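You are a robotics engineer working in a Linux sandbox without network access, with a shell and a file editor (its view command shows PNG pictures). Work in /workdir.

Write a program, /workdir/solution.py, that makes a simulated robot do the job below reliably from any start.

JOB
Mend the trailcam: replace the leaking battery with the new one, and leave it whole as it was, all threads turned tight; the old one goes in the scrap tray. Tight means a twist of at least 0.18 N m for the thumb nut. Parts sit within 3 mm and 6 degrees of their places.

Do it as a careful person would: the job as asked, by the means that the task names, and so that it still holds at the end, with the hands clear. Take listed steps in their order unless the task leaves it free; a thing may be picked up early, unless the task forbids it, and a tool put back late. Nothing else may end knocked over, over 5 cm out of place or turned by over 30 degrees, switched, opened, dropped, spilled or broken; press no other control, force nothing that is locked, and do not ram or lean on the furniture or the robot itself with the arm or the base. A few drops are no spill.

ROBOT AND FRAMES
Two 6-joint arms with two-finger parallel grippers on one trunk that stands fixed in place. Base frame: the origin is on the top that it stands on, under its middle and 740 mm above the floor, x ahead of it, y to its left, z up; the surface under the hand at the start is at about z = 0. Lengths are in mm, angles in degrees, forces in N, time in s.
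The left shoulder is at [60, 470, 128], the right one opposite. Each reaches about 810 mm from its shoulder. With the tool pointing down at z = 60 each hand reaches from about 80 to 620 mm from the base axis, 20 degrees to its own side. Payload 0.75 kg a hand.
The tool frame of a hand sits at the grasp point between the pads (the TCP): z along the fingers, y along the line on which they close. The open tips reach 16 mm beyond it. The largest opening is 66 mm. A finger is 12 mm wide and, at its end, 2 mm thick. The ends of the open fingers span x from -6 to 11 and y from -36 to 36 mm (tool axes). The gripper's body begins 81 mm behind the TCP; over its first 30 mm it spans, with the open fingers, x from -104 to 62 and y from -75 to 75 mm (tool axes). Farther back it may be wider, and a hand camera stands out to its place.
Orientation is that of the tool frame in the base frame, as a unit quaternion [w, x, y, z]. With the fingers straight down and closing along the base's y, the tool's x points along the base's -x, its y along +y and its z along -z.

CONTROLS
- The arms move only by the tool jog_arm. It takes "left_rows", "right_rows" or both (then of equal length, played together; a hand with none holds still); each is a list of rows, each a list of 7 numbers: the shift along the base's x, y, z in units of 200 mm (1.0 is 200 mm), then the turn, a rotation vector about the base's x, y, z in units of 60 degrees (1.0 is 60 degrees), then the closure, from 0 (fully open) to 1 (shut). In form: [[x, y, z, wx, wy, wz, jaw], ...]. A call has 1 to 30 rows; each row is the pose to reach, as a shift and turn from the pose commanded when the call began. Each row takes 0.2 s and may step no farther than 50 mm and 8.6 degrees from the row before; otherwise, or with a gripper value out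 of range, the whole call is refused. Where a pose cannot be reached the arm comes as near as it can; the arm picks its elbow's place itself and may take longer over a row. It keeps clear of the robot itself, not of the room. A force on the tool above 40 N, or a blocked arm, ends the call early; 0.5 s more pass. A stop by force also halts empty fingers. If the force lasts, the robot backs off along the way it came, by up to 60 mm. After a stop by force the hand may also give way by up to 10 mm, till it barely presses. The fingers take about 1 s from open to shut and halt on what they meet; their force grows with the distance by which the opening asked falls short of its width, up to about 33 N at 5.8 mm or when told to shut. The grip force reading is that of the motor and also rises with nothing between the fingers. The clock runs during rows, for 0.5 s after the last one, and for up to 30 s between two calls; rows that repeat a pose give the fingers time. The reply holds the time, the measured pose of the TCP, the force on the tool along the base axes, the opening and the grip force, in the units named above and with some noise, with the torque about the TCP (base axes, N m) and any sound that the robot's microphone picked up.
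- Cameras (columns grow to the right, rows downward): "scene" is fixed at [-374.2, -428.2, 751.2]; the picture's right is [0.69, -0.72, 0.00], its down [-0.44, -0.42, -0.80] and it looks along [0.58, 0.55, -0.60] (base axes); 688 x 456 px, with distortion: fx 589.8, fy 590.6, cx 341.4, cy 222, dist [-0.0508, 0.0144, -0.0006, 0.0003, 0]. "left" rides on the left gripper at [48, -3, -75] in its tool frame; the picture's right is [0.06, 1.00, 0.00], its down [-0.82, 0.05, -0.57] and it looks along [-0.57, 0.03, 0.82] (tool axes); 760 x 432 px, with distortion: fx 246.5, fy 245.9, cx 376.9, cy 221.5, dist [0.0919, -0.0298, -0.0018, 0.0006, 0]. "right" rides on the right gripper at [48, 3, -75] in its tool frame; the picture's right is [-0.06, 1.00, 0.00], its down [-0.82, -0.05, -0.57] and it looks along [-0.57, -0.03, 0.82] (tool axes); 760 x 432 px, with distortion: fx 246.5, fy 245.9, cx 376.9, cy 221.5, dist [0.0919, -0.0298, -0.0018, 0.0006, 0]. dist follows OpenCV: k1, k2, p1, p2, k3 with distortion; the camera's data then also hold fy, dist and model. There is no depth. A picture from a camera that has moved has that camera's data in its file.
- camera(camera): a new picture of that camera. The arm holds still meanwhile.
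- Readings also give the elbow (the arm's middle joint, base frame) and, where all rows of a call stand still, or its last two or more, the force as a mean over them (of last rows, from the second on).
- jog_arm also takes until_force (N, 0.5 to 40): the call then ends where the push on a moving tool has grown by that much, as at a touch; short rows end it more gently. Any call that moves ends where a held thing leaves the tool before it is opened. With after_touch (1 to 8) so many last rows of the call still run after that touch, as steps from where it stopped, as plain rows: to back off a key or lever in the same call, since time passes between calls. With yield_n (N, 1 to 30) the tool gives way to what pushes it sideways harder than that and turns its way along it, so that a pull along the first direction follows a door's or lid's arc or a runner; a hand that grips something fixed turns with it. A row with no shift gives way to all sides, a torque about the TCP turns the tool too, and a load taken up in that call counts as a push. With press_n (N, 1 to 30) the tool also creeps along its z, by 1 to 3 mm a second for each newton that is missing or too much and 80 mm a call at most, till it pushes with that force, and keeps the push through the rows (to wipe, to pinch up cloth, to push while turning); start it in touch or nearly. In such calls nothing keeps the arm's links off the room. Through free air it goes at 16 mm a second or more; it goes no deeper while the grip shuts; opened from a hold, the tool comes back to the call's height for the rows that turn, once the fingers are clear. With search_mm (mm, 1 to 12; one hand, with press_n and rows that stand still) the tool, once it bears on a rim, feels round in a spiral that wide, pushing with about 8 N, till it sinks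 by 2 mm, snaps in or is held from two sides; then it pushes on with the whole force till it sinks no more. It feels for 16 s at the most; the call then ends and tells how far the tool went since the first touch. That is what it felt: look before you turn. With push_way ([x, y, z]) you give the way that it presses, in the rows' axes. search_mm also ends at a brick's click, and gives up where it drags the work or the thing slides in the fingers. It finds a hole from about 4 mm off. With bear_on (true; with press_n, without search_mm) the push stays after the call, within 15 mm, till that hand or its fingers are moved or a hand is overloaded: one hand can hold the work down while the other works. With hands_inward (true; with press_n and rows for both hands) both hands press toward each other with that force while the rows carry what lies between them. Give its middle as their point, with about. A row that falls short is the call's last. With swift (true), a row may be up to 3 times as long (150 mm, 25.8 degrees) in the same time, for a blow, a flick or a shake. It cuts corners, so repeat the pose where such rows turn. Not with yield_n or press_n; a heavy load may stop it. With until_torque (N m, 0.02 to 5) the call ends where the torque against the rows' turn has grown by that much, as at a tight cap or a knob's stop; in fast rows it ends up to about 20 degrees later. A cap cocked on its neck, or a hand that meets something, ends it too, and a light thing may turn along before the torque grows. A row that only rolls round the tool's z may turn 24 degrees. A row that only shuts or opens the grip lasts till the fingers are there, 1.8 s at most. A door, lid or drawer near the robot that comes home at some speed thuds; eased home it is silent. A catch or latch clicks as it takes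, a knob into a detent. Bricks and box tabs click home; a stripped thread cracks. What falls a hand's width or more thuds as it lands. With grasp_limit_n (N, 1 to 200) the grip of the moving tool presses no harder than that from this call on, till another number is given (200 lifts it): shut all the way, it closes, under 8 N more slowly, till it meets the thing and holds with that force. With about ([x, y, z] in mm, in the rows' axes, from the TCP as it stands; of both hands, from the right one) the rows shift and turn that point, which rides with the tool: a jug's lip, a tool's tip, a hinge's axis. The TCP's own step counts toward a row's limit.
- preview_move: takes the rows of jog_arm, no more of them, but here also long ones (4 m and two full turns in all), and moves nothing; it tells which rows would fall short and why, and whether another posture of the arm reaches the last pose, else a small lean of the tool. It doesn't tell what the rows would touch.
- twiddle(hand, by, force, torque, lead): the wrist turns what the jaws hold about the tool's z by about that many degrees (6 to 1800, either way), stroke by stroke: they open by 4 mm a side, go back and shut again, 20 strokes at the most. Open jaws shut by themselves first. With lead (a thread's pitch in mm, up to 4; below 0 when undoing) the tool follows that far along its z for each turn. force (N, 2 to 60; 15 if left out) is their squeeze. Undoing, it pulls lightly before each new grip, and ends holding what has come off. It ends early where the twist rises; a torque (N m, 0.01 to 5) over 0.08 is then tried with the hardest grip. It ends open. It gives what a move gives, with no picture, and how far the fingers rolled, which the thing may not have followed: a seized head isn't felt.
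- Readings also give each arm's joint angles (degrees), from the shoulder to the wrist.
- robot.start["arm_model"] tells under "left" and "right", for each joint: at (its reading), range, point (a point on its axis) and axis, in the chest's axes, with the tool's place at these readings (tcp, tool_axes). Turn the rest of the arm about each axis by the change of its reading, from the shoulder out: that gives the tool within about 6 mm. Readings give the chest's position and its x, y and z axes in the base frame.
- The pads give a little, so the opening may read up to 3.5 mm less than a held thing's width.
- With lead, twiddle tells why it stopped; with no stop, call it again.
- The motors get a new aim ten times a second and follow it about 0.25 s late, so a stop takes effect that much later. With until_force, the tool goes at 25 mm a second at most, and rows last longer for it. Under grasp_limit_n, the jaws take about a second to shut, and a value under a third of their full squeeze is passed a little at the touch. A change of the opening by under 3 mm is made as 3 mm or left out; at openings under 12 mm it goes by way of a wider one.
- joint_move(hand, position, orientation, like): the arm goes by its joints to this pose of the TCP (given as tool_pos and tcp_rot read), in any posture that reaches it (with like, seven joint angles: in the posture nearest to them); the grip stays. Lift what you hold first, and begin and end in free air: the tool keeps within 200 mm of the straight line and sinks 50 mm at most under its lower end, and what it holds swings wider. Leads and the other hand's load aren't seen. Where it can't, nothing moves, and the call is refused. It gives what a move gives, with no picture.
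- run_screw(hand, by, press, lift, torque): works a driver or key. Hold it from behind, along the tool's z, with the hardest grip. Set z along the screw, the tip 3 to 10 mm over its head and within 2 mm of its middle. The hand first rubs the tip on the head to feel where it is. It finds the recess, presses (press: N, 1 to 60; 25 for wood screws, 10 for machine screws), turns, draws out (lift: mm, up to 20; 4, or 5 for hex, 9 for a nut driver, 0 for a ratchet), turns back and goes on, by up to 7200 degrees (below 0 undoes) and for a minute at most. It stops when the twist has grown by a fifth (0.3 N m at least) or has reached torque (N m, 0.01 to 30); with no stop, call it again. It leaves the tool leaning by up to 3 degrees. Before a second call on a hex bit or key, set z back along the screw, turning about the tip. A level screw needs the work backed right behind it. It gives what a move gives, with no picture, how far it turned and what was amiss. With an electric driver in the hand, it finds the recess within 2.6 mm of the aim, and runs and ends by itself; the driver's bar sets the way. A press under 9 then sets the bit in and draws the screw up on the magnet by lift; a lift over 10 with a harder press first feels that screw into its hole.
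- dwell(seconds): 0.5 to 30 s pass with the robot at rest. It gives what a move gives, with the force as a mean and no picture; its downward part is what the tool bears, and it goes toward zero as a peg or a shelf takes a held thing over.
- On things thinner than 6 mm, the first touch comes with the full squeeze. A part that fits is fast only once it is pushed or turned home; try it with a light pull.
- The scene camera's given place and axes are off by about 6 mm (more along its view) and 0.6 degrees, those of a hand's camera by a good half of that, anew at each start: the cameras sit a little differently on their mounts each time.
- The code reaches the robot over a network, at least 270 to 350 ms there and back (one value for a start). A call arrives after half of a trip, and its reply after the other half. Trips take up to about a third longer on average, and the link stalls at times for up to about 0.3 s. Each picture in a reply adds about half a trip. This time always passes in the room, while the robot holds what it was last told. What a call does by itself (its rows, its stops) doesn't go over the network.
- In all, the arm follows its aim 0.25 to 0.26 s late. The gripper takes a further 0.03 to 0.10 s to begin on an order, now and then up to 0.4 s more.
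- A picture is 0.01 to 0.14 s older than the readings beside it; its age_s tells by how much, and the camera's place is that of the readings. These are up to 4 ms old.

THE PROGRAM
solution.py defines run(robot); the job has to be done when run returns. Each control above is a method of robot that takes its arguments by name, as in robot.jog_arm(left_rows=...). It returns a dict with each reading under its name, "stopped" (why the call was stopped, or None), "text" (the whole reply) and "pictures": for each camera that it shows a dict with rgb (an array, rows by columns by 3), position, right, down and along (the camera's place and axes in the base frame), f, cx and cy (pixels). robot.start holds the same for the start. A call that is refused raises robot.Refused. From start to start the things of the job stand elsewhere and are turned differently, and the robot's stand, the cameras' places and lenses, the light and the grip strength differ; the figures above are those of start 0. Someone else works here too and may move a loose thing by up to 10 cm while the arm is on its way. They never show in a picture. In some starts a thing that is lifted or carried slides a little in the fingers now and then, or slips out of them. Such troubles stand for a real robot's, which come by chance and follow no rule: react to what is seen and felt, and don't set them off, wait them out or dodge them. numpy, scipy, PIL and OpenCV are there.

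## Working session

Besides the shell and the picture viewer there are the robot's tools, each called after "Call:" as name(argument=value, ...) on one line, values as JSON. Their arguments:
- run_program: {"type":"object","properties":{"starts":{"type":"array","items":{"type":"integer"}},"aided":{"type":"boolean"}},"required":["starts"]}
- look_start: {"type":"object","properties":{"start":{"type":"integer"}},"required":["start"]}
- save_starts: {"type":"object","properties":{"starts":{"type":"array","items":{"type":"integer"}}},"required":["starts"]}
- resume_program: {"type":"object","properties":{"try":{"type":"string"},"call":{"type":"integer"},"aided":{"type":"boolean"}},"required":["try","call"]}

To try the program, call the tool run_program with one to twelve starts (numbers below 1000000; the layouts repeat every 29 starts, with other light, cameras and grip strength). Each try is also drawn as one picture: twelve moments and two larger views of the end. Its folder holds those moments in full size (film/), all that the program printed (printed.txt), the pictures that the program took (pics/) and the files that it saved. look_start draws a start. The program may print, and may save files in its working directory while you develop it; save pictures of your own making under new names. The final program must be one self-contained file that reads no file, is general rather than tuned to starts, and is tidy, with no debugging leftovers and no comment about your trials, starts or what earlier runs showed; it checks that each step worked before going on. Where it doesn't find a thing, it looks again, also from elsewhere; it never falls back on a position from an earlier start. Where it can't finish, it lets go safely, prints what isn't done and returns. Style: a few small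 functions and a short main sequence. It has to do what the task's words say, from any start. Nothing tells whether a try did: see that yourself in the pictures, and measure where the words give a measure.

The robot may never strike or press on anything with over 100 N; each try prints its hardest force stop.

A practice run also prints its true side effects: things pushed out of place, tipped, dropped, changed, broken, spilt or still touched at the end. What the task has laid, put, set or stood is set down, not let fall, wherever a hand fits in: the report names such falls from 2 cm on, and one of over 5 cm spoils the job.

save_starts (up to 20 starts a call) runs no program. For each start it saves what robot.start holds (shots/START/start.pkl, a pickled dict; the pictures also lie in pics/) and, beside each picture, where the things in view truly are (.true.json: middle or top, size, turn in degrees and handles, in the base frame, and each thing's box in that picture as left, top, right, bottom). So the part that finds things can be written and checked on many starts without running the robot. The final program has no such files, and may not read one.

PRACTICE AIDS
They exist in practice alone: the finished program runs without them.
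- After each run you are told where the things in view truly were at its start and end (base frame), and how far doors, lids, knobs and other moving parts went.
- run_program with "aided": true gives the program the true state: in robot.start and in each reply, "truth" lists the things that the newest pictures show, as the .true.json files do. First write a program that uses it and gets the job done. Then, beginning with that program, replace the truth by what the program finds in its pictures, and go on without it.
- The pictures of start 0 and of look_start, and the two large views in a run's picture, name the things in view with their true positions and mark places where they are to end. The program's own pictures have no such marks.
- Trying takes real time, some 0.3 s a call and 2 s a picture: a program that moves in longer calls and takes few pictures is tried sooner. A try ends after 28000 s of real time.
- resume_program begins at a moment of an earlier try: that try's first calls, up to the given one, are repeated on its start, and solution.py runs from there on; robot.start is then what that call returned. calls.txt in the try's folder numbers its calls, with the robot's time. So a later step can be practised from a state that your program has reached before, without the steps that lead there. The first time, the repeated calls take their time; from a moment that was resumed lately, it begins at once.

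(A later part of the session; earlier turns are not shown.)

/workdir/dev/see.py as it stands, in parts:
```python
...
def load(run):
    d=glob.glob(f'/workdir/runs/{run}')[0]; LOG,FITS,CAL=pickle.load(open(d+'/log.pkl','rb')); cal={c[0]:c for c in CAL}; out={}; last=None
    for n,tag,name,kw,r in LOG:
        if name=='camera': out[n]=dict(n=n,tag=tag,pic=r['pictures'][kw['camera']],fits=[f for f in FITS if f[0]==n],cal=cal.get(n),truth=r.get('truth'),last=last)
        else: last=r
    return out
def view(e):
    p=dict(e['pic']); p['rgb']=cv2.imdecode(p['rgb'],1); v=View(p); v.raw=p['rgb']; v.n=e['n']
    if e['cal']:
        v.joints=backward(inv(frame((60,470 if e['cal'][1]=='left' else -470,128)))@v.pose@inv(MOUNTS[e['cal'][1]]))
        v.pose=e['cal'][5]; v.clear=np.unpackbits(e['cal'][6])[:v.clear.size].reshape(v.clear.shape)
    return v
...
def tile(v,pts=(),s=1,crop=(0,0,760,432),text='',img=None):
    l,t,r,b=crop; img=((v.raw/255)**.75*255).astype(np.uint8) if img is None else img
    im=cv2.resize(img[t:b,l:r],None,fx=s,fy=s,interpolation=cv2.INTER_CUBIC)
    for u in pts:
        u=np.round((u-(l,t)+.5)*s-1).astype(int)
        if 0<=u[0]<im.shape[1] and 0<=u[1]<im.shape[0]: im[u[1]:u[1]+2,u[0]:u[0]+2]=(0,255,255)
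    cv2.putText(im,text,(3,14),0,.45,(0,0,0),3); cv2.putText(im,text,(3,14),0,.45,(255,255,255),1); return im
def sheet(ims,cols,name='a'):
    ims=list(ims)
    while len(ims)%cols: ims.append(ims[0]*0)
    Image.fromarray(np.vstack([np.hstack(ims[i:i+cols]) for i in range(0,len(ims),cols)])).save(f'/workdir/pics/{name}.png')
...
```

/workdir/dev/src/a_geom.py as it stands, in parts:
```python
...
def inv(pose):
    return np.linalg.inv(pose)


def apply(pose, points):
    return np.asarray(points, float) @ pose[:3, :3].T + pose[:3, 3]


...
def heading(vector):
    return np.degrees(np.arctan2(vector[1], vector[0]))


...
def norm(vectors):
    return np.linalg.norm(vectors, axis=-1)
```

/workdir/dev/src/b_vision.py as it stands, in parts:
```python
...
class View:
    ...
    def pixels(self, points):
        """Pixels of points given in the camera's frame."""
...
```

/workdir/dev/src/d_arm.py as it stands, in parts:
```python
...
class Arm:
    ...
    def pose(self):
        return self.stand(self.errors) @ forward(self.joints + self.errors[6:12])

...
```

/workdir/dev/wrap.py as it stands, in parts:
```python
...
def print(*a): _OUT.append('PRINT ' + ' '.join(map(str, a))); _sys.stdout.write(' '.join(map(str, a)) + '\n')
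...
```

```bash
cd /workdir/dev; cat wrap.py see.py build.sh
```

```text
# ================================================================ DEV LOGGING (not in the final file)
import pickle as _pk, traceback as _tb, time as _time, sys as _sys
_LOG, _OUT, _N = [], [], [0]
np.set_printoptions(precision=2, suppress=True, linewidth=200)
def dbg(*a): _OUT.append('      # ' + ' '.join(map(str, a)))
def P(T): return None if T is None else f'{T[:3,3].round(1)} yaw {heading(T[:3,0]):.1f} z {T[:3,2].round(3)}'
class _Robot:
    def __init__(s, r): s.r = r; s.start = r.start; s.Refused = r.Refused; s.tr = {}
    def __getattr__(s, name):
        def call(**kw):
            f = _sys._getframe(1); st = []
            while f and f.f_code.co_name not in ('run',):
                if not f.f_code.co_name.startswith(('_', '<', 'send')): st.append(f.f_code.co_name)
                f = f.f_back
            tag = '/'.join(st[::-1][-4:])
            try: r = getattr(s.r, name)(**kw)
            except s.Refused as e:
                _OUT.append(f'REFUSED {tag} {name} {e} {str(kw)[:600]}'); raise
            _N[0] += 1
            side = kw.get('hand') or kw.get('camera') or ('left' if 'left_rows' in kw else 'right')
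            _LOG.append((_N[0], tag, name, kw, {k: v for k, v in r.items() if k != 'pictures' or name == 'camera'}))
            if name == 'camera': _OUT.append(f'{_N[0]} {tag} PICTURE {side}')
            else:
                g = lambda k: r[f'{side}_{k}']
                extra = {k: v for k, v in r.items() if not k.startswith(('left', 'right', 'chest')) and k not in ('text', 'pictures', 'truth', 'time') and v}
                _OUT.append(f"{_N[0]} {tag} t={r['time']} {side[0]} p={g('tool_pos')} j7={g('joint angles')[6]} F={g('contact_force')} Tz={g('ft_torque')[2]} gap={g('finger_gap')}/{g('grip_force')} {extra or ''}")
            now = {(t['name'], str(t.get('centre', t.get('top'))), t.get('yaw'), t.get('tilt')) for t in r.get('truth') or []}
            for k in sorted(now - set(s.tr), key=str): _OUT.append(f'      T {k}')
            s.tr.update(dict.fromkeys(now))
            return r
        return call
def _spy(owner, name, say):
    old = getattr(owner, name) if not isinstance(owner, dict) else owner[name]
    def _new(*a, **k):
        r = old(*a, **k); t = say(r, *a, **k)
        if t is not None: dbg(name, t)
        return r
    owner.__setitem__(name, _new) if isinstance(owner, dict) else setattr(owner, name, _new)
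_FITS, _CAL = [], []
def _fit(r, view, outline, to_camera, *a, **k):
    T = to_camera(r[1]); e = outline(T); _FITS.append((getattr(view, 'n', _N[0]), r[0], view.pixels(apply(T, e[:, 0])).astype(np.float32), T))
    if hasattr(view, 'n'): return f'share {r[0]:.2f} n {len(e)}' + (f' x {r[1]}' if len(r[1]) < 10 else '')
def _look(v, arm): v.n = _N[0]; _CAL.append((v.n, arm.side, arm.errors.copy(), arm.doubt.copy(), arm.mount.copy(), v.pose.copy(), np.packbits(v.clear), None if arm.hold is None else arm.hold.copy()))
_spy(View, 'fit', _fit); _spy(Arm, 'look', _look)
_spy(Arm, 'register', lambda r, arm, *a: f'{r} {arm.errors[:18]}')
_spy(Arm, 'move', lambda r, arm, goal, pace=0, press=None: f'to {goal[:3,3].round(1)} err {(arm.pose - goal)[:3,3].round(1)} dq {arm.joints - arm.solve(goal)} press {press and round(press,1)}')
_spy(Arm, 'settle', lambda r, arm, *a, **k: f'bias {arm.bias} slack {arm.slack}')
_spy(Arm, 'lower', lambda r, *a, **k: f'left {r:.1f}')
_spy(globals(), 'sightings', lambda r, v, t, *a, **k: f'{t.name} ' + '; '.join(f'{s:.2f} {p[:2,3].round(0)} {heading(p[:3,0]):.0f}' for s, p in r[:3]))
def print(*a): _OUT.append('PRINT ' + ' '.join(map(str, a))); _sys.stdout.write(' '.join(map(str, a)) + '\n')
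_run = run
def run(robot):
    t = _time.process_time()
    try: _run(_Robot(robot))
    except Exception: print(_tb.format_exc()[-900:])
    finally:
        _OUT.append(f'cpu {_time.process_time() - t:.1f}')
        open('out.txt', 'w').write('\n'.join(_OUT) + '\n')
        for e in _LOG:
            for p in (e[4].get('pictures') or {}).values(): p['rgb'] = cv2.imencode('.png', np.asarray(p['rgb'], np.uint8))[1]
        _pk.dump((_LOG, _FITS, _CAL), open('log.pkl', 'wb'))
"""see.py RUN [n n n | tag=regex] [crop=l,t,r,b] [s=scale] [c=cols] [masks] [raw]"""
import sys,re,glob,pickle
exec(''.join(open(f).read() for f in sorted(glob.glob('/workdir/dev/src/*.py'))))
from PIL import Image
np.set_printoptions(precision=2,suppress=True,linewidth=200)
def load(run):
    d=glob.glob(f'/workdir/runs/{run}')[0]; LOG,FITS,CAL=pickle.load(open(d+'/log.pkl','rb')); cal={c[0]:c for c in CAL}; out={}; last=None
    for n,tag,name,kw,r in LOG:
        if name=='camera': out[n]=dict(n=n,tag=tag,pic=r['pictures'][kw['camera']],fits=[f for f in FITS if f[0]==n],cal=cal.get(n),truth=r.get('truth'),last=last)
        else: last=r
    return out
def view(e):
    p=dict(e['pic']); p['rgb']=cv2.imdecode(p['rgb'],1); v=View(p); v.raw=p['rgb']; v.n=e['n']
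    if e['cal']:
        v.joints=backward(inv(frame((60,470 if e['cal'][1]=='left' else -470,128)))@v.pose@inv(MOUNTS[e['cal'][1]]))
        v.pose=e['cal'][5]; v.clear=np.unpackbits(e['cal'][6])[:v.clear.size].reshape(v.clear.shape)
    return v
def maskim(v):
    im=np.full(v.raw.shape,200,np.uint8)
    for k,c in(('table',(230,200,60)),('green',(0,160,0)),('red',(255,0,0)),('black',(0,0,0)),('silver',(150,200,255))): im[v.colours[k]>0]=c
    im[v.clear==0]//=2; return im
def tile(v,pts=(),s=1,crop=(0,0,760,432),text='',img=None):
    l,t,r,b=crop; img=((v.raw/255)**.75*255).astype(np.uint8) if img is None else img
    im=cv2.resize(img[t:b,l:r],None,fx=s,fy=s,interpolation=cv2.INTER_CUBIC)
    for u in pts:
        u=np.round((u-(l,t)+.5)*s-1).astype(int)
        if 0<=u[0]<im.shape[1] and 0<=u[1]<im.shape[0]: im[u[1]:u[1]+2,u[0]:u[0]+2]=(0,255,255)
    cv2.putText(im,text,(3,14),0,.45,(0,0,0),3); cv2.putText(im,text,(3,14),0,.45,(255,255,255),1); return im
def sheet(ims,cols,name='a'):
    ims=list(ims)
    while len(ims)%cols: ims.append(ims[0]*0)
    Image.fromarray(np.vstack([np.hstack(ims[i:i+cols]) for i in range(0,len(ims),cols)])).save(f'/workdir/pics/{name}.png')
if __name__=='__main__':
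    o=dict(a.split('=',1) for a in sys.argv[2:] if '=' in a); ims=[]
    for run in sys.argv[1].split(','):
      E=load(run); ns=[int(a) for a in sys.argv[2:] if a.isdigit()]+[n for n in E if 'tag' in o and re.search(o['tag'],E[n]['tag'])]
      crop=tuple(map(int,o.get('crop','0,0,760,432').split(','))); s=float(o.get('s',1))
      for n in ns[:int(o.get('max',99))]:
        e=E[n]; v=view(e); f=max(e['fits'],key=lambda f:f[1]) if e['fits'] and 'best' in sys.argv else e['fits'][-1] if e['fits'] else None
        ims.append(tile(v,f[2] if f and 'raw' not in sys.argv else (),s,crop,f"{run[9:]}:{n} {e['tag'][-24:]} "+('%.2f'%f[1] if f else '')))
        if 'masks' in sys.argv: ims.append(tile(v,(),s,crop,'',maskim(v)))
    sheet(ims,int(o.get('c',2)),o.get('o','a'))
#!/bin/sh
# build.sh [final]
cd /workdir/dev
if [ "$1" = final ]; then cat src/*.py > ../solution.py; else cat src/*.py $1 wrap.py > ../solution.py; fi
cd .. && python3 -c "import solution" && wc -l solution.py
```

```bash
cd /workdir/runs; ls; grep -n "pick_up\|insert\|let_go" 011_start4/out.txt | tail -5; tail -90 011_start4/out.txt | cut -c1-260
```

```text
002_start1
004_start4
005_start4
006_start4
007_start0
007_start13
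007_start2
007_start5
008_start2
008_start4
010_start2
010_start4
011_start2
011_start4
768:335 let_go/move t=705.6 l p=[241.3, 71.0, 139.7] j7=-21.1 F=[2.6, -7.0, 3.5] Tz=0.01 gap=24.7/32.7 
770:336 let_go/open t=711.6 l p=[241.8, 70.8, 139.9] j7=-21.1 F=[2.4, -2.5, -0.5] Tz=0.03 gap=29.0/0.1 
772:337 let_go/move t=713.2 l p=[241.6, 70.8, 141.4] j7=-21.0 F=[1.3, -1.7, 3.5] Tz=0.0 gap=30.3/0.0 {'stopped': 'stopped in row 4 (left hand): the force on the tool passed its limit at 47 N (the readings are from after the stop); the commanded pose is now the measured one', 'stops so far': '1, the hardest at 47 N', 'stopped in row 4 (left hand)': 'the force on the tool passed its limit at 47 N (the readings are from after the stop); the commanded pose is now the measured one'}
778:    let_go(arm)
780:  File "solution.py", line 724, in let_go
311 insert/check_hold/look PICTURE left
      # fit share 0.87 n 78 x [0.34 0.29 0.15 0.16 0.04 0.  ]
312 insert/settle/move t=660.6 l p=[242.3, 71.0, 196.3] j7=-21.5 F=[5.5, -12.3, 4.0] Tz=0.03 gap=24.7/32.8 
      T ('new battery', '[241.0, 70.0, 179.0]', 19.0, 1)
      # move to [262.1  78.5 200.4] err [ 0.5 -0.4 -0.1] dq [-0.05  0.07 -0.07  0.18 -0.07  0.01] press None
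313 insert/settle/move t=662.3 l p=[241.6, 70.7, 196.3] j7=-21.5 F=[1.2, -3.9, 0.1] Tz=-0.01 gap=24.7/33.3 
      T ('new battery', '[240.0, 70.0, 179.0]', 19.0, 1)
      # move to [262.   78.4 200.3] err [-0.2 -0.7  0. ] dq [ 0.02  0.01 -0.02 -0.16 -0.12  0.07] press None
314 insert/settle/move t=664.0 l p=[241.1, 71.6, 196.5] j7=-21.5 F=[-0.2, 4.4, -3.8] Tz=0.0 gap=24.7/33.1 
      T ('new battery', '[240.0, 71.0, 179.0]', 19.0, 1)
      # move to [262.1  78.4 200.3] err [-0.7  0.2  0.2] dq [ 0.01 -0.14  0.17 -0.18 -0.07  0.06] press None
315 insert/settle/move t=665.7 l p=[241.9, 71.8, 196.5] j7=-21.5 F=[-1.9, 4.4, -5.3] Tz=0.0 gap=24.7/33.0 
      # move to [262.   78.5 200.5] err [ 0.1  0.3 -0. ] dq [-0.01  0.02 -0.02  0.09  0.1   0.05] press None
      # settle bias [-0.04 -0.03 -0.14  0.05  0.1   0.07] slack [0.11 0.73 0.51 0.16 0.21 0.26]
316 insert/lower/move t=667.8 l p=[241.6, 71.8, 191.6] j7=-21.4 F=[-0.4, 2.8, -4.2] Tz=-0.05 gap=24.7/33.2 
      T ('new battery', '[240.0, 71.0, 174.0]', 19.0, 1)
      # move to [262.   78.5 197.5] err [-0.2  0.3 -1.9] dq [-0.06  0.1   0.22  0.14 -0.09 -0.02] press 0.0
317 insert/lower/move t=669.9 l p=[241.5, 72.0, 187.9] j7=-21.4 F=[2.2, -5.6, 1.1] Tz=-0.01 gap=24.7/33.1 
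      T ('new battery', '[240.0, 71.0, 170.0]', 19.0, 1)
      # move to [262.   78.5 192.6] err [-0.3  0.5 -0.7] dq [-0.04 -0.05  0.21  0.07 -0.08 -0.01] press 0.0
318 insert/lower/move t=672.0 l p=[241.0, 72.4, 183.1] j7=-21.4 F=[1.3, -3.2, -1.1] Tz=0.0 gap=24.7/32.2 
      T ('new battery', '[240.0, 72.0, 165.0]', 19.0, 1)
      # move to [262.   78.5 188.9] err [-0.8  0.8 -1.8] dq [-0.06 -0.07  0.45  0.03 -0.2  -0.04] press 0.0
319 insert/lower/move t=674.0 l p=[240.9, 72.4, 178.2] j7=-21.4 F=[2.3, -6.5, 0.9] Tz=0.0 gap=24.7/33.0 
      T ('new battery', '[239.0, 71.0, 160.0]', 19.0, 1)
      # move to [262.   78.5 184.1] err [-0.9  0.7 -1.9] dq [-0.07 -0.06  0.46  0.03 -0.21 -0.06] press 0.0
320 insert/lower/move t=676.1 l p=[241.4, 72.9, 173.6] j7=-21.4 F=[-2.6, 6.1, -4.7] Tz=-0.01 gap=24.7/32.7 
      T ('new battery', '[240.0, 72.0, 156.0]', 19.0, 1)
      # move to [262.   78.5 179.2] err [-0.4  1.2 -1.6] dq [-0.04 -0.07  0.42  0.14 -0.12 -0.04] press 0.0
321 insert/lower/move t=678.2 l p=[241.6, 71.8, 169.6] j7=-21.4 F=[3.0, -6.8, 1.2] Tz=-0.02 gap=24.7/32.7 
      T ('new battery', '[240.0, 71.0, 152.0]', 19.0, 1)
      # move to [262.   78.5 174.6] err [-0.1  0.1 -1. ] dq [-0.04  0.04  0.13  0.08 -0.09 -0.05] press 0.0
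322 insert/lower/move t=680.3 l p=[241.6, 71.8, 166.6] j7=-21.4 F=[-2.6, 4.9, -5.1] Tz=0.0 gap=24.7/33.2 
      T ('new battery', '[240.0, 71.0, 149.0]', 19.0, 1)
      # move to [262.   78.5 170.6] err [-0.1  0.1 -0. ] dq [-0.06 -0.05  0.07  0.12 -0.05 -0.08] press 0.0
323 insert/lower/move t=682.4 l p=[241.4, 71.8, 163.1] j7=-21.4 F=[-2.1, 4.7, -4.4] Tz=0.02 gap=24.7/32.6 
      T ('new battery', '[240.0, 71.0, 145.0]', 19.0, 1)
      # move to [262.   78.5 167.6] err [-0.3  0.  -0.5] dq [-0.02 -0.    0.1  -0.03 -0.07  0.13] press 0.0
324 insert/lower/move t=684.5 l p=[241.0, 71.9, 158.7] j7=-21.1 F=[1.5, -4.6, -1.1] Tz=0.02 gap=24.7/33.4 
      T ('new battery', '[240.0, 71.0, 141.0]', 19.0, 1)
      # move to [262.   78.5 164.1] err [-0.7  0.1 -1.4] dq [-0.15 -0.14  0.47  0.17 -0.47 -0.29] press 0.0
325 insert/lower/move t=686.6 l p=[240.5, 71.9, 154.5] j7=-21.5 F=[-1.7, 4.2, -6.7] Tz=-0.04 gap=24.7/33.5 
      T ('new battery', '[239.0, 71.0, 137.0]', 18.0, 1)
      # move to [262.   78.5 159.6] err [-1.2  0.  -1.2] dq [-0.22  0.    0.23  0.19 -0.11  0.04] press 0.0
326 insert/lower/move t=688.7 l p=[240.7, 72.1, 150.4] j7=-21.3 F=[-1.6, 4.4, -6.0] Tz=-0.04 gap=24.7/33.3 
      T ('new battery', '[239.0, 71.0, 133.0]', 19.0, 1)
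      # move to [262.   78.5 155.4] err [-1.   0.2 -1.1] dq [-0.18 -0.19  0.49  0.17 -0.43 -0.01] press 0.0
327 insert/lower/move t=690.8 l p=[240.5, 72.2, 146.7] j7=-21.3 F=[-2.0, 6.6, -5.1] Tz=-0.01 gap=24.7/33.0 
      T ('new battery', '[239.0, 71.0, 129.0]', 19.0, 1)
      # move to [262.   78.5 151.3] err [-1.2  0.3 -0.7] dq [-0.18 -0.15  0.36  0.13 -0.24 -0.01] press 0.0
328 insert/lower/move t=692.9 l p=[240.6, 72.2, 143.4] j7=-21.3 F=[-2.4, 6.5, -6.3] Tz=-0.02 gap=24.7/32.6 
      T ('new battery', '[239.0, 71.0, 126.0]', 19.0, 1)
      # move to [262.   78.5 147.6] err [-1.1  0.2 -0.3] dq [-0.17 -0.15  0.28  0.13 -0.16 -0.01] press 0.0
329 insert/lower/move t=695.0 l p=[240.6, 72.1, 140.9] j7=-21.4 F=[-2.6, 5.2, -5.4] Tz=-0.01 gap=24.7/32.9 
      T ('new battery', '[239.0, 71.0, 123.0]', 19.0, 1)
      # move to [262.   78.5 144.3] err [-1.1  0.1  0.5] dq [-0.15 -0.25  0.28  0.07 -0.2   0.02] press 0.0
330 insert/lower/move t=697.1 l p=[241.4, 70.9, 139.9] j7=-21.4 F=[0.5, -2.8, 0.0] Tz=-0.02 gap=24.7/33.1 
      T ('new battery', '[240.0, 69.0, 122.0]', 19.0, 0)
      # move to [262.   78.5 141.8] err [-0.2 -1.   2. ] dq [-0.11 -0.21 -0.08  0.05 -0.15  0.14] press 0.0
331 insert/lower/move t=699.2 l p=[241.4, 71.0, 139.9] j7=-21.3 F=[-1.4, 2.1, -0.6] Tz=-0.02 gap=24.7/32.8 
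      # move to [262.   78.5 140.8] err [-0.2 -0.9  3. ] dq [-0.1  -0.26 -0.19  0.05  0.02 -0.01] press 2.0
332 insert/lower/move t=701.3 l p=[241.3, 71.2, 139.8] j7=-21.3 F=[1.3, -2.9, 5.8] Tz=0.02 gap=24.7/33.0 
      T ('new battery', '[240.0, 70.0, 122.0]', 19.0, 0)
      # move to [262.   78.5 140.8] err [-0.3 -0.7  2.9] dq [-0.1  -0.3  -0.12  0.05 -0.02 -0.02] press 5.5
333 insert/lower/move t=703.4 l p=[241.4, 71.3, 139.7] j7=-21.2 F=[2.1, -5.3, 8.7] Tz=0.02 gap=24.7/33.3 
      # move to [262.   78.5 140.7] err [-0.2 -0.6  2.9] dq [-0.11 -0.38  0.    0.09 -0.16 -0.19] press 8.9
      # lower left -1.8
334 insert/look PICTURE left
335 let_go/move t=705.6 l p=[241.3, 71.0, 139.7] j7=-21.1 F=[2.6, -7.0, 3.5] Tz=0.01 gap=24.7/32.7 
      # move to [261.8  77.9 143.6] err [-0.1 -0.3 -0. ] dq [-0.1   0.   -0.    0.15 -0.06 -0.12] press 0
336 let_go/open t=711.6 l p=[241.8, 70.8, 139.9] j7=-21.1 F=[2.4, -2.5, -0.5] Tz=0.03 gap=29.0/0.1 
      T ('new battery', '[239.0, 69.0, 122.0]', 19.0, 0)
337 let_go/move t=713.2 l p=[241.6, 70.8, 141.4] j7=-21.0 F=[1.3, -1.7, 3.5] Tz=0.0 gap=30.3/0.0 {'stopped': 'stopped in row 4 (left hand): the force on the tool passed its limit at 47 N (the readings are from after the stop); the commanded pose is now the mea
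PRINT Traceback (most recent call last):
  File "solution.py", line 973, in run
    try: _run(_Robot(robot))
         ~~~~^^^^^^^^^^^^^^^
  File "solution.py", line 909, in run
    let_go(arm)
    ~~~~~~^^^^^
  File "solution.py", line 724, in let_go
    arm.move(raised(arm.pose, thing.height - thing.grip_height + 30), 8)
    ~~~~~~~~^^^^^^^^^^^^^^^^^^^^^^^^^^^^^^^^^^^^^^^^^^^^^^^^^^^^^^^^^^^^
  File "solution.py", line 954, in _new
    r = old(*a, **k); t = say(r, *a, **k)
  File "solution.py", line 470, in move
    raise Stopped(stopped)
<run_path>.Stopped: stopped in row 4 (left hand): the force on the tool passed its limit at 47 N (the readings are from after the stop); the commanded pose is now the measured one

cpu 7.9
```

```bash
cd /workdir/runs; tail -32 011_start2/out.txt | cut -c1-260; grep PICT 011_start4/out.txt | tail -32 | tr '\n' ';'; grep PICT 011_start2/out.txt | tail -12 | tr '\n' ';'
```

```text
227 take_out/reach_down/open t=476.4 l p=[232.5, 59.3, 186.0] j7=-25.6 F=[4.9, -8.9, 4.5] Tz=-0.01 gap=32.0/0.1 
228 take_out/reach_down/settle/move t=478.1 l p=[232.9, 60.4, 177.4] j7=-25.6 F=[-0.9, 1.7, -0.8] Tz=0.0 gap=32.0/0.1 
      # move to [210.7  62.6 181.5] err [ 0.7 -0.4  0.5] dq [ 0.02 -0.04 -0.04  0.1  -0.12  0.09] press None
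229 take_out/reach_down/settle/move t=479.7 l p=[232.8, 60.4, 177.5] j7=-25.6 F=[1.5, -4.9, -0.5] Tz=-0.01 gap=32.0/0.0 
      # move to [210.7  62.6 182. ] err [ 0.6 -0.4  0.1] dq [-0.01 -0.01 -0.01  0.15 -0.15  0.05] press None
      # settle bias [ 0.01 -0.12  0.2   0.04 -0.1  -0.01] slack [0.1  0.62 0.33 0.14 0.15 0.23]
230 take_out/reach_down/move t=481.7 l p=[232.1, 62.1, 164.8] j7=-25.4 F=[-2.7, 4.7, -2.8] Tz=-0.01 gap=32.0/0.0 
      # move to [210.7  62.6 169.5] err [-0.2  1.2 -0.1] dq [ 0.   -0.27  0.41  0.08 -0.19 -0.19] press None
231 take_out/reach_down/settle/move t=483.3 l p=[232.0, 62.1, 163.8] j7=-25.7 F=[-0.9, 2.0, -3.0] Tz=0.02 gap=32.0/0.0 
      # move to [210.7  62.6 169.5] err [-0.3  1.2 -1. ] dq [ 0.08  0.01  0.19 -0.12  0.14  0.24] press None
232 take_out/reach_down/settle/move t=484.9 l p=[232.2, 62.0, 164.0] j7=-25.4 F=[-2.5, 3.7, -1.8] Tz=-0.03 gap=32.0/0.0 
      # move to [210.7  62.6 168.5] err [-0.1  1.1  0.2] dq [-0.   -0.05  0.03  0.09  0.27 -0.19] press None
233 take_out/reach_down/settle/move t=486.6 l p=[232.0, 61.2, 164.0] j7=-25.4 F=[1.9, -3.8, -0.1] Tz=0.02 gap=32.0/0.0 
      # move to [210.7  62.6 168.6] err [-0.4  0.3 -0. ] dq [ 0.03  0.07 -0.1  -0.13  0.26 -0.2 ] press None
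      # settle bias [ 0.01 -0.04  0.01  0.02 -0.24  0.03] slack [0.1  0.67 0.29 0.16 0.22 0.19]
234 take_out/look PICTURE left
235 take_out/close_on/shut t=488.3 l p=[232.1, 61.3, 164.0] j7=-25.4 F=[1.4, -3.3, 0.3] Tz=0.02 gap=16.9/31.2 
PRINT Traceback (most recent call last):
  File "solution.py", line 973, in run
    try: _run(_Robot(robot))
         ~~~~^^^^^^^^^^^^^^^
  File "solution.py", line 898, in run
    take_out(bench, arm, part)
    ~~~~~~~~^^^^^^^^^^^^^^^^^^
  File "solution.py", line 766, in take_out
    close_on(arm, part)
    ~~~~~~~~^^^^^^^^^^^
  File "solution.py", line 716, in close_on
    raise Failed(f'the fingers did not close on the {thing.name}')
<run_path>.Failed: the fingers did not close on the contact bar

cpu 6.2
20 use/survey/look PICTURE left;22 use/survey/look PICTURE left;24 use/survey/look PICTURE left;26 use/survey/look PICTURE left;90 set_down/check_hold/look PICTURE left;169 set_down/check_hold/look PICTURE left;181 inspect/look PICTURE left;183 inspect/look PICTURE left;193 take_out/look PICTURE left;195 take_out/look PICTURE left;201 take_out/look PICTURE left;205 set_down/check_hold/look PICTURE left;216 inspect/look PICTURE left;218 inspect/look PICTURE left;230 take_out/look PICTURE left;232 take_out/look PICTURE left;238 take_out/look PICTURE left;242 set_down/check_hold/look PICTURE left;254 inspect/look PICTURE left;256 inspect/look PICTURE left;264 take_out/look PICTURE left;266 take_out/look PICTURE left;272 take_out/look PICTURE left;276 set_down/check_hold/look PICTURE left;288 inspect/look PICTURE left;290 inspect/look PICTURE left;294 pick_up/look PICTURE left;296 pick_up/look PICTURE left;303 pick_up/look PICTURE left;306 pick_up/check_hold/look PICTURE left;311 insert/check_hold/look PICTURE left;334 insert/look PICTURE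 left;26 use/survey/look PICTURE left;93 set_down/check_hold/look PICTURE left;170 set_down/check_hold/look PICTURE left;183 inspect/look PICTURE left;185 inspect/look PICTURE left;194 take_out/look PICTURE left;196 take_out/look PICTURE left;203 take_out/look PICTURE left;208 set_down/check_hold/look PICTURE left;221 inspect/look PICTURE left;223 inspect/look PICTURE left;234 take_out/look PICTURE left;
```

```bash
cd /workdir/dev; python3 see.py 011_start4 218 230 232 238 242 254 256 264 266 334 crop=180,100,580,400 s=1.3 c=3 o=a; python3 see.py 011_start2 221 223 234 crop=180,100,580,400 s=1.3 c=3 o=b; grep -n "take_out" ../runs/011_start4/out.txt | cut -c1-200 | sed -n 18,64p
```

```text
443:201 take_out/look PICTURE left
488:219 take_out/open t=477.8 l p=[194.0, 69.9, 210.3] j7=74.1 F=[0.8, -1.7, 0.9] Tz=-0.01 gap=31.9/0.1 
489:220 take_out/travel/move t=482.3 l p=[242.2, 71.4, 208.9] j7=-21.8 F=[-0.4, 0.2, 0.8] Tz=0.05 gap=31.9/0.1 
491:221 take_out/travel/move t=484.0 l p=[242.0, 71.4, 185.1] j7=-21.8 F=[-1.1, 3.6, -2.3] Tz=0.0 gap=31.9/0.1 
493:222 take_out/reach_down/open t=485.1 l p=[242.0, 71.4, 185.2] j7=-21.8 F=[-1.3, 2.7, -1.4] Tz=0.03 gap=31.9/0.0 
494:223 take_out/reach_down/settle/move t=486.7 l p=[242.8, 71.2, 177.5] j7=-21.8 F=[0.3, 1.0, -1.2] Tz=-0.03 gap=31.9/0.1 
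496:224 take_out/reach_down/settle/move t=488.4 l p=[242.0, 70.8, 177.6] j7=-21.8 F=[-0.5, -0.8, -0.2] Tz=-0.01 gap=31.9/0.1 
499:225 take_out/reach_down/move t=490.3 l p=[242.6, 71.2, 167.4] j7=-21.7 F=[-0.4, 3.1, -0.4] Tz=-0.03 gap=31.9/0.1 
501:226 take_out/reach_down/settle/move t=492.2 l p=[242.0, 70.5, 167.2] j7=-21.6 F=[2.2, -2.9, 2.9] Tz=0.02 gap=31.9/0.1 
503:227 take_out/reach_down/settle/move t=493.9 l p=[242.0, 70.6, 167.1] j7=-21.6 F=[3.6, -5.6, 2.8] Tz=-0.03 gap=31.9/0.1 
505:228 take_out/reach_down/settle/move t=495.6 l p=[241.7, 72.9, 167.2] j7=-21.6 F=[1.2, -1.9, 0.6] Tz=0.0 gap=31.9/0.1 
507:229 take_out/reach_down/settle/move t=497.3 l p=[241.9, 71.3, 166.5] j7=-21.6 F=[4.3, -8.2, 3.0] Tz=0.0 gap=31.9/0.1 
510:230 take_out/look PICTURE left
511:231 take_out/close_on/shut t=499.4 l p=[241.4, 71.1, 166.6] j7=-21.6 F=[1.0, -1.2, -0.2] Tz=-0.05 gap=12.8/32.7 
512:232 take_out/look PICTURE left
513:233 take_out/move t=501.6 l p=[241.3, 70.4, 171.6] j7=-21.5 F=[4.0, -8.7, 3.7] Tz=-0.01 gap=12.8/32.9 
516:234 take_out/move t=503.8 l p=[240.6, 71.0, 176.9] j7=-21.5 F=[0.4, -0.7, -2.2] Tz=-0.03 gap=12.8/32.8 
519:235 take_out/move t=506.3 l p=[241.3, 71.3, 188.2] j7=-21.5 F=[3.8, -9.2, 2.7] Tz=0.03 gap=12.8/32.7 
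522:236 take_out/move t=508.8 l p=[241.4, 71.4, 200.6] j7=-21.7 F=[2.9, -5.8, 2.8] Tz=0.01 gap=12.8/33.7 
525:237 take_out/move t=511.3 l p=[241.0, 71.5, 211.8] j7=-21.7 F=[0.9, -2.0, -0.8] Tz=-0.04 gap=12.8/32.9 
528:238 take_out/look PICTURE left
575:257 take_out/open t=553.6 l p=[191.9, 71.4, 210.4] j7=74.3 F=[1.4, -7.5, 2.6] Tz=-0.03 gap=45.8/0.1 
576:258 take_out/travel/move t=558.2 l p=[241.5, 72.7, 207.7] j7=-21.6 F=[-0.8, 0.1, -0.7] Tz=-0.01 gap=45.8/0.0 
578:259 take_out/travel/move t=560.1 l p=[242.5, 71.3, 169.6] j7=-21.6 F=[0.5, -1.3, -1.9] Tz=-0.04 gap=45.8/0.0 
580:260 take_out/reach_down/open t=561.2 l p=[242.5, 71.3, 169.7] j7=-21.6 F=[1.5, -2.1, -0.7] Tz=0.0 gap=45.8/0.1 
581:261 take_out/reach_down/settle/move t=562.9 l p=[242.2, 71.6, 163.7] j7=-21.9 F=[0.8, -2.4, 0.5] Tz=0.04 gap=45.8/0.1 
584:262 take_out/reach_down/move t=565.2 l p=[242.3, 72.5, 142.9] j7=-21.5 F=[2.5, -3.2, 0.4] Tz=0.01 gap=45.8/0.0 
586:263 take_out/reach_down/settle/move t=566.9 l p=[241.9, 71.7, 143.1] j7=-21.7 F=[-1.4, 4.5, -3.9] Tz=-0.03 gap=45.8/0.1 
589:264 take_out/look PICTURE left
590:265 take_out/close_on/shut t=569.3 l p=[241.9, 72.5, 143.9] j7=-21.6 F=[-3.9, 8.4, 0.1] Tz=-0.02 gap=24.7/33.1 
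592:266 take_out/look PICTURE left
593:267 take_out/move t=571.6 l p=[242.4, 71.3, 148.2] j7=-21.6 F=[0.6, -2.5, -3.0] Tz=0.02 gap=24.7/33.2 
596:268 take_out/move t=573.7 l p=[242.7, 70.9, 155.8] j7=-21.6 F=[4.6, -8.4, 3.2] Tz=0.02 gap=24.7/33.2 
599:269 take_out/move t=576.2 l p=[242.3, 70.9, 166.9] j7=-21.6 F=[1.5, -1.9, -1.4] Tz=-0.02 gap=24.7/32.8 
602:270 take_out/move t=578.7 l p=[241.8, 70.8, 178.2] j7=-21.6 F=[3.6, -8.8, 2.1] Tz=0.0 gap=24.7/33.3 
605:271 take_out/move t=581.2 l p=[240.8, 73.2, 191.4] j7=-21.6 F=[-4.5, 6.8, -6.2] Tz=0.01 gap=24.7/33.5 
608:272 take_out/look PICTURE left
```

View /workdir/pics/a.png

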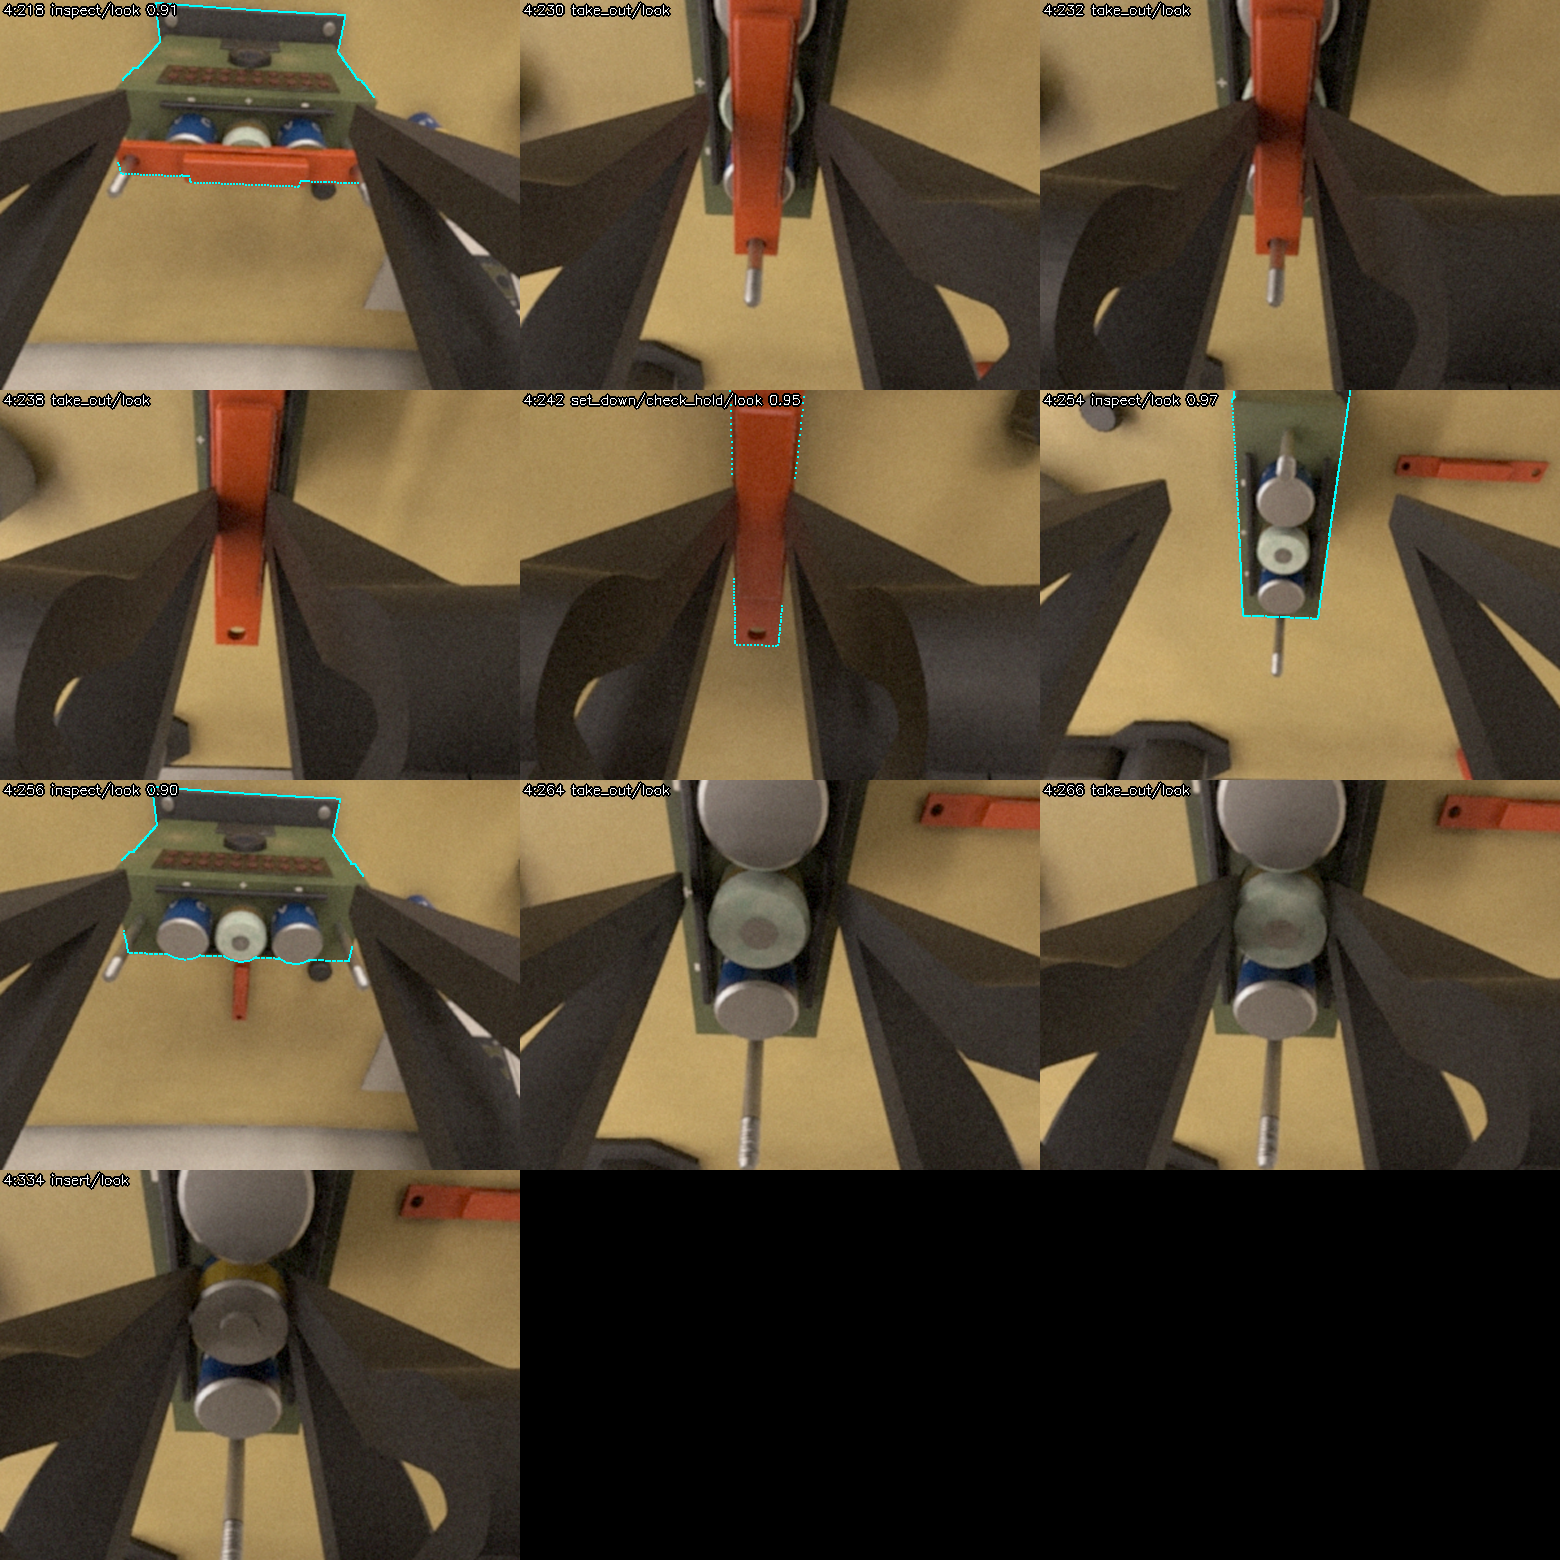

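```bash
cd /workdir/dev; cat > m1.py <<'E'
from see import *
E=load('011_start4')
def wire(v,pose,box):
    l,w,lo,hi,cy=box
    c=np.array([(x*l/2,cy+y*w/2,z) for x in(-1,1) for y in(-1,1) for z in(lo,hi)])
    pts=[]
    for i in range(8):
        for j in range(i):
            if (c[i]!=c[j]).sum()==1: pts+=list(np.linspace(c[i],c[j],int(norm(c[i]-c[j])/2)+2))
    return v.pixels(apply(inv(v.pose)@pose,np.array(pts)))
ims=[]
for n,crop in((256,(280,150,480,270)),(254,(280,130,480,250)),(218,(260,150,460,270)),(216,(280,130,480,250))):
    e=E[n]; v=view(e); T=e['fits'][-1][3]; pose=v.pose@T
    print(n,pose[:3,3],heading(pose[:,0]))
    pts=np.vstack([wire(v,pose,(90,3,125,133,s*16.5)) for s in(-1,1)]) if n>250 else np.vstack([wire(v,pose,(126,18,147,151,0)),wire(v,pose,(54,14,151,159.5,0))])
    ims+= [tile(v,(),4,crop),tile(v,pts,4,crop)]
sheet(ims,2)
E
python3 m1.py; grep -h "contact\|bar" ../runs/011_start4/out.txt | head; grep -o '"name": "[^"]*"' -h ../shots/4/pics/*.true.json | sort -u
```

```text
256 [262.04  78.74  -0.19] 93.02365002149858
254 [262.17  78.42  -0.14] 92.996391259301
218 [262.34  78.59   0.49] 93.0048196053033
216 [262.14  78.22   0.02] 92.98587771262905
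      T ('contact bar', '[240.0, 70.0, 153.0]', -90.0, 0)
      T ('contact bar', '[240.0, 69.0, 158.0]', -90.0, 0)
      T ('contact bar', '[239.0, 70.0, 164.0]', -90.0, 0)
      T ('contact bar', '[240.0, 70.0, 175.0]', -90.0, 0)
      T ('contact bar', '[240.0, 70.0, 187.0]', -90.0, 0)
      T ('contact bar', '[240.0, 71.0, 199.0]', -90.0, 0)
      T ('contact bar', '[394.0, 74.0, 202.0]', 0.0, 0)
      T ('contact bar', '[399.0, 68.0, 197.0]', 0.0, 0)
      T ('contact bar', '[399.0, 67.0, 33.0]', 0.0, 0)
      T ('contact bar', '[398.0, 66.0, 11.0]', 0.0, 0)
"name": "cam scrap"
"name": "leaflet"
"name": "mug"
"name": "new battery"
"name": "scrap tray"
"name": "thumb nut"
"name": "top cover"
```

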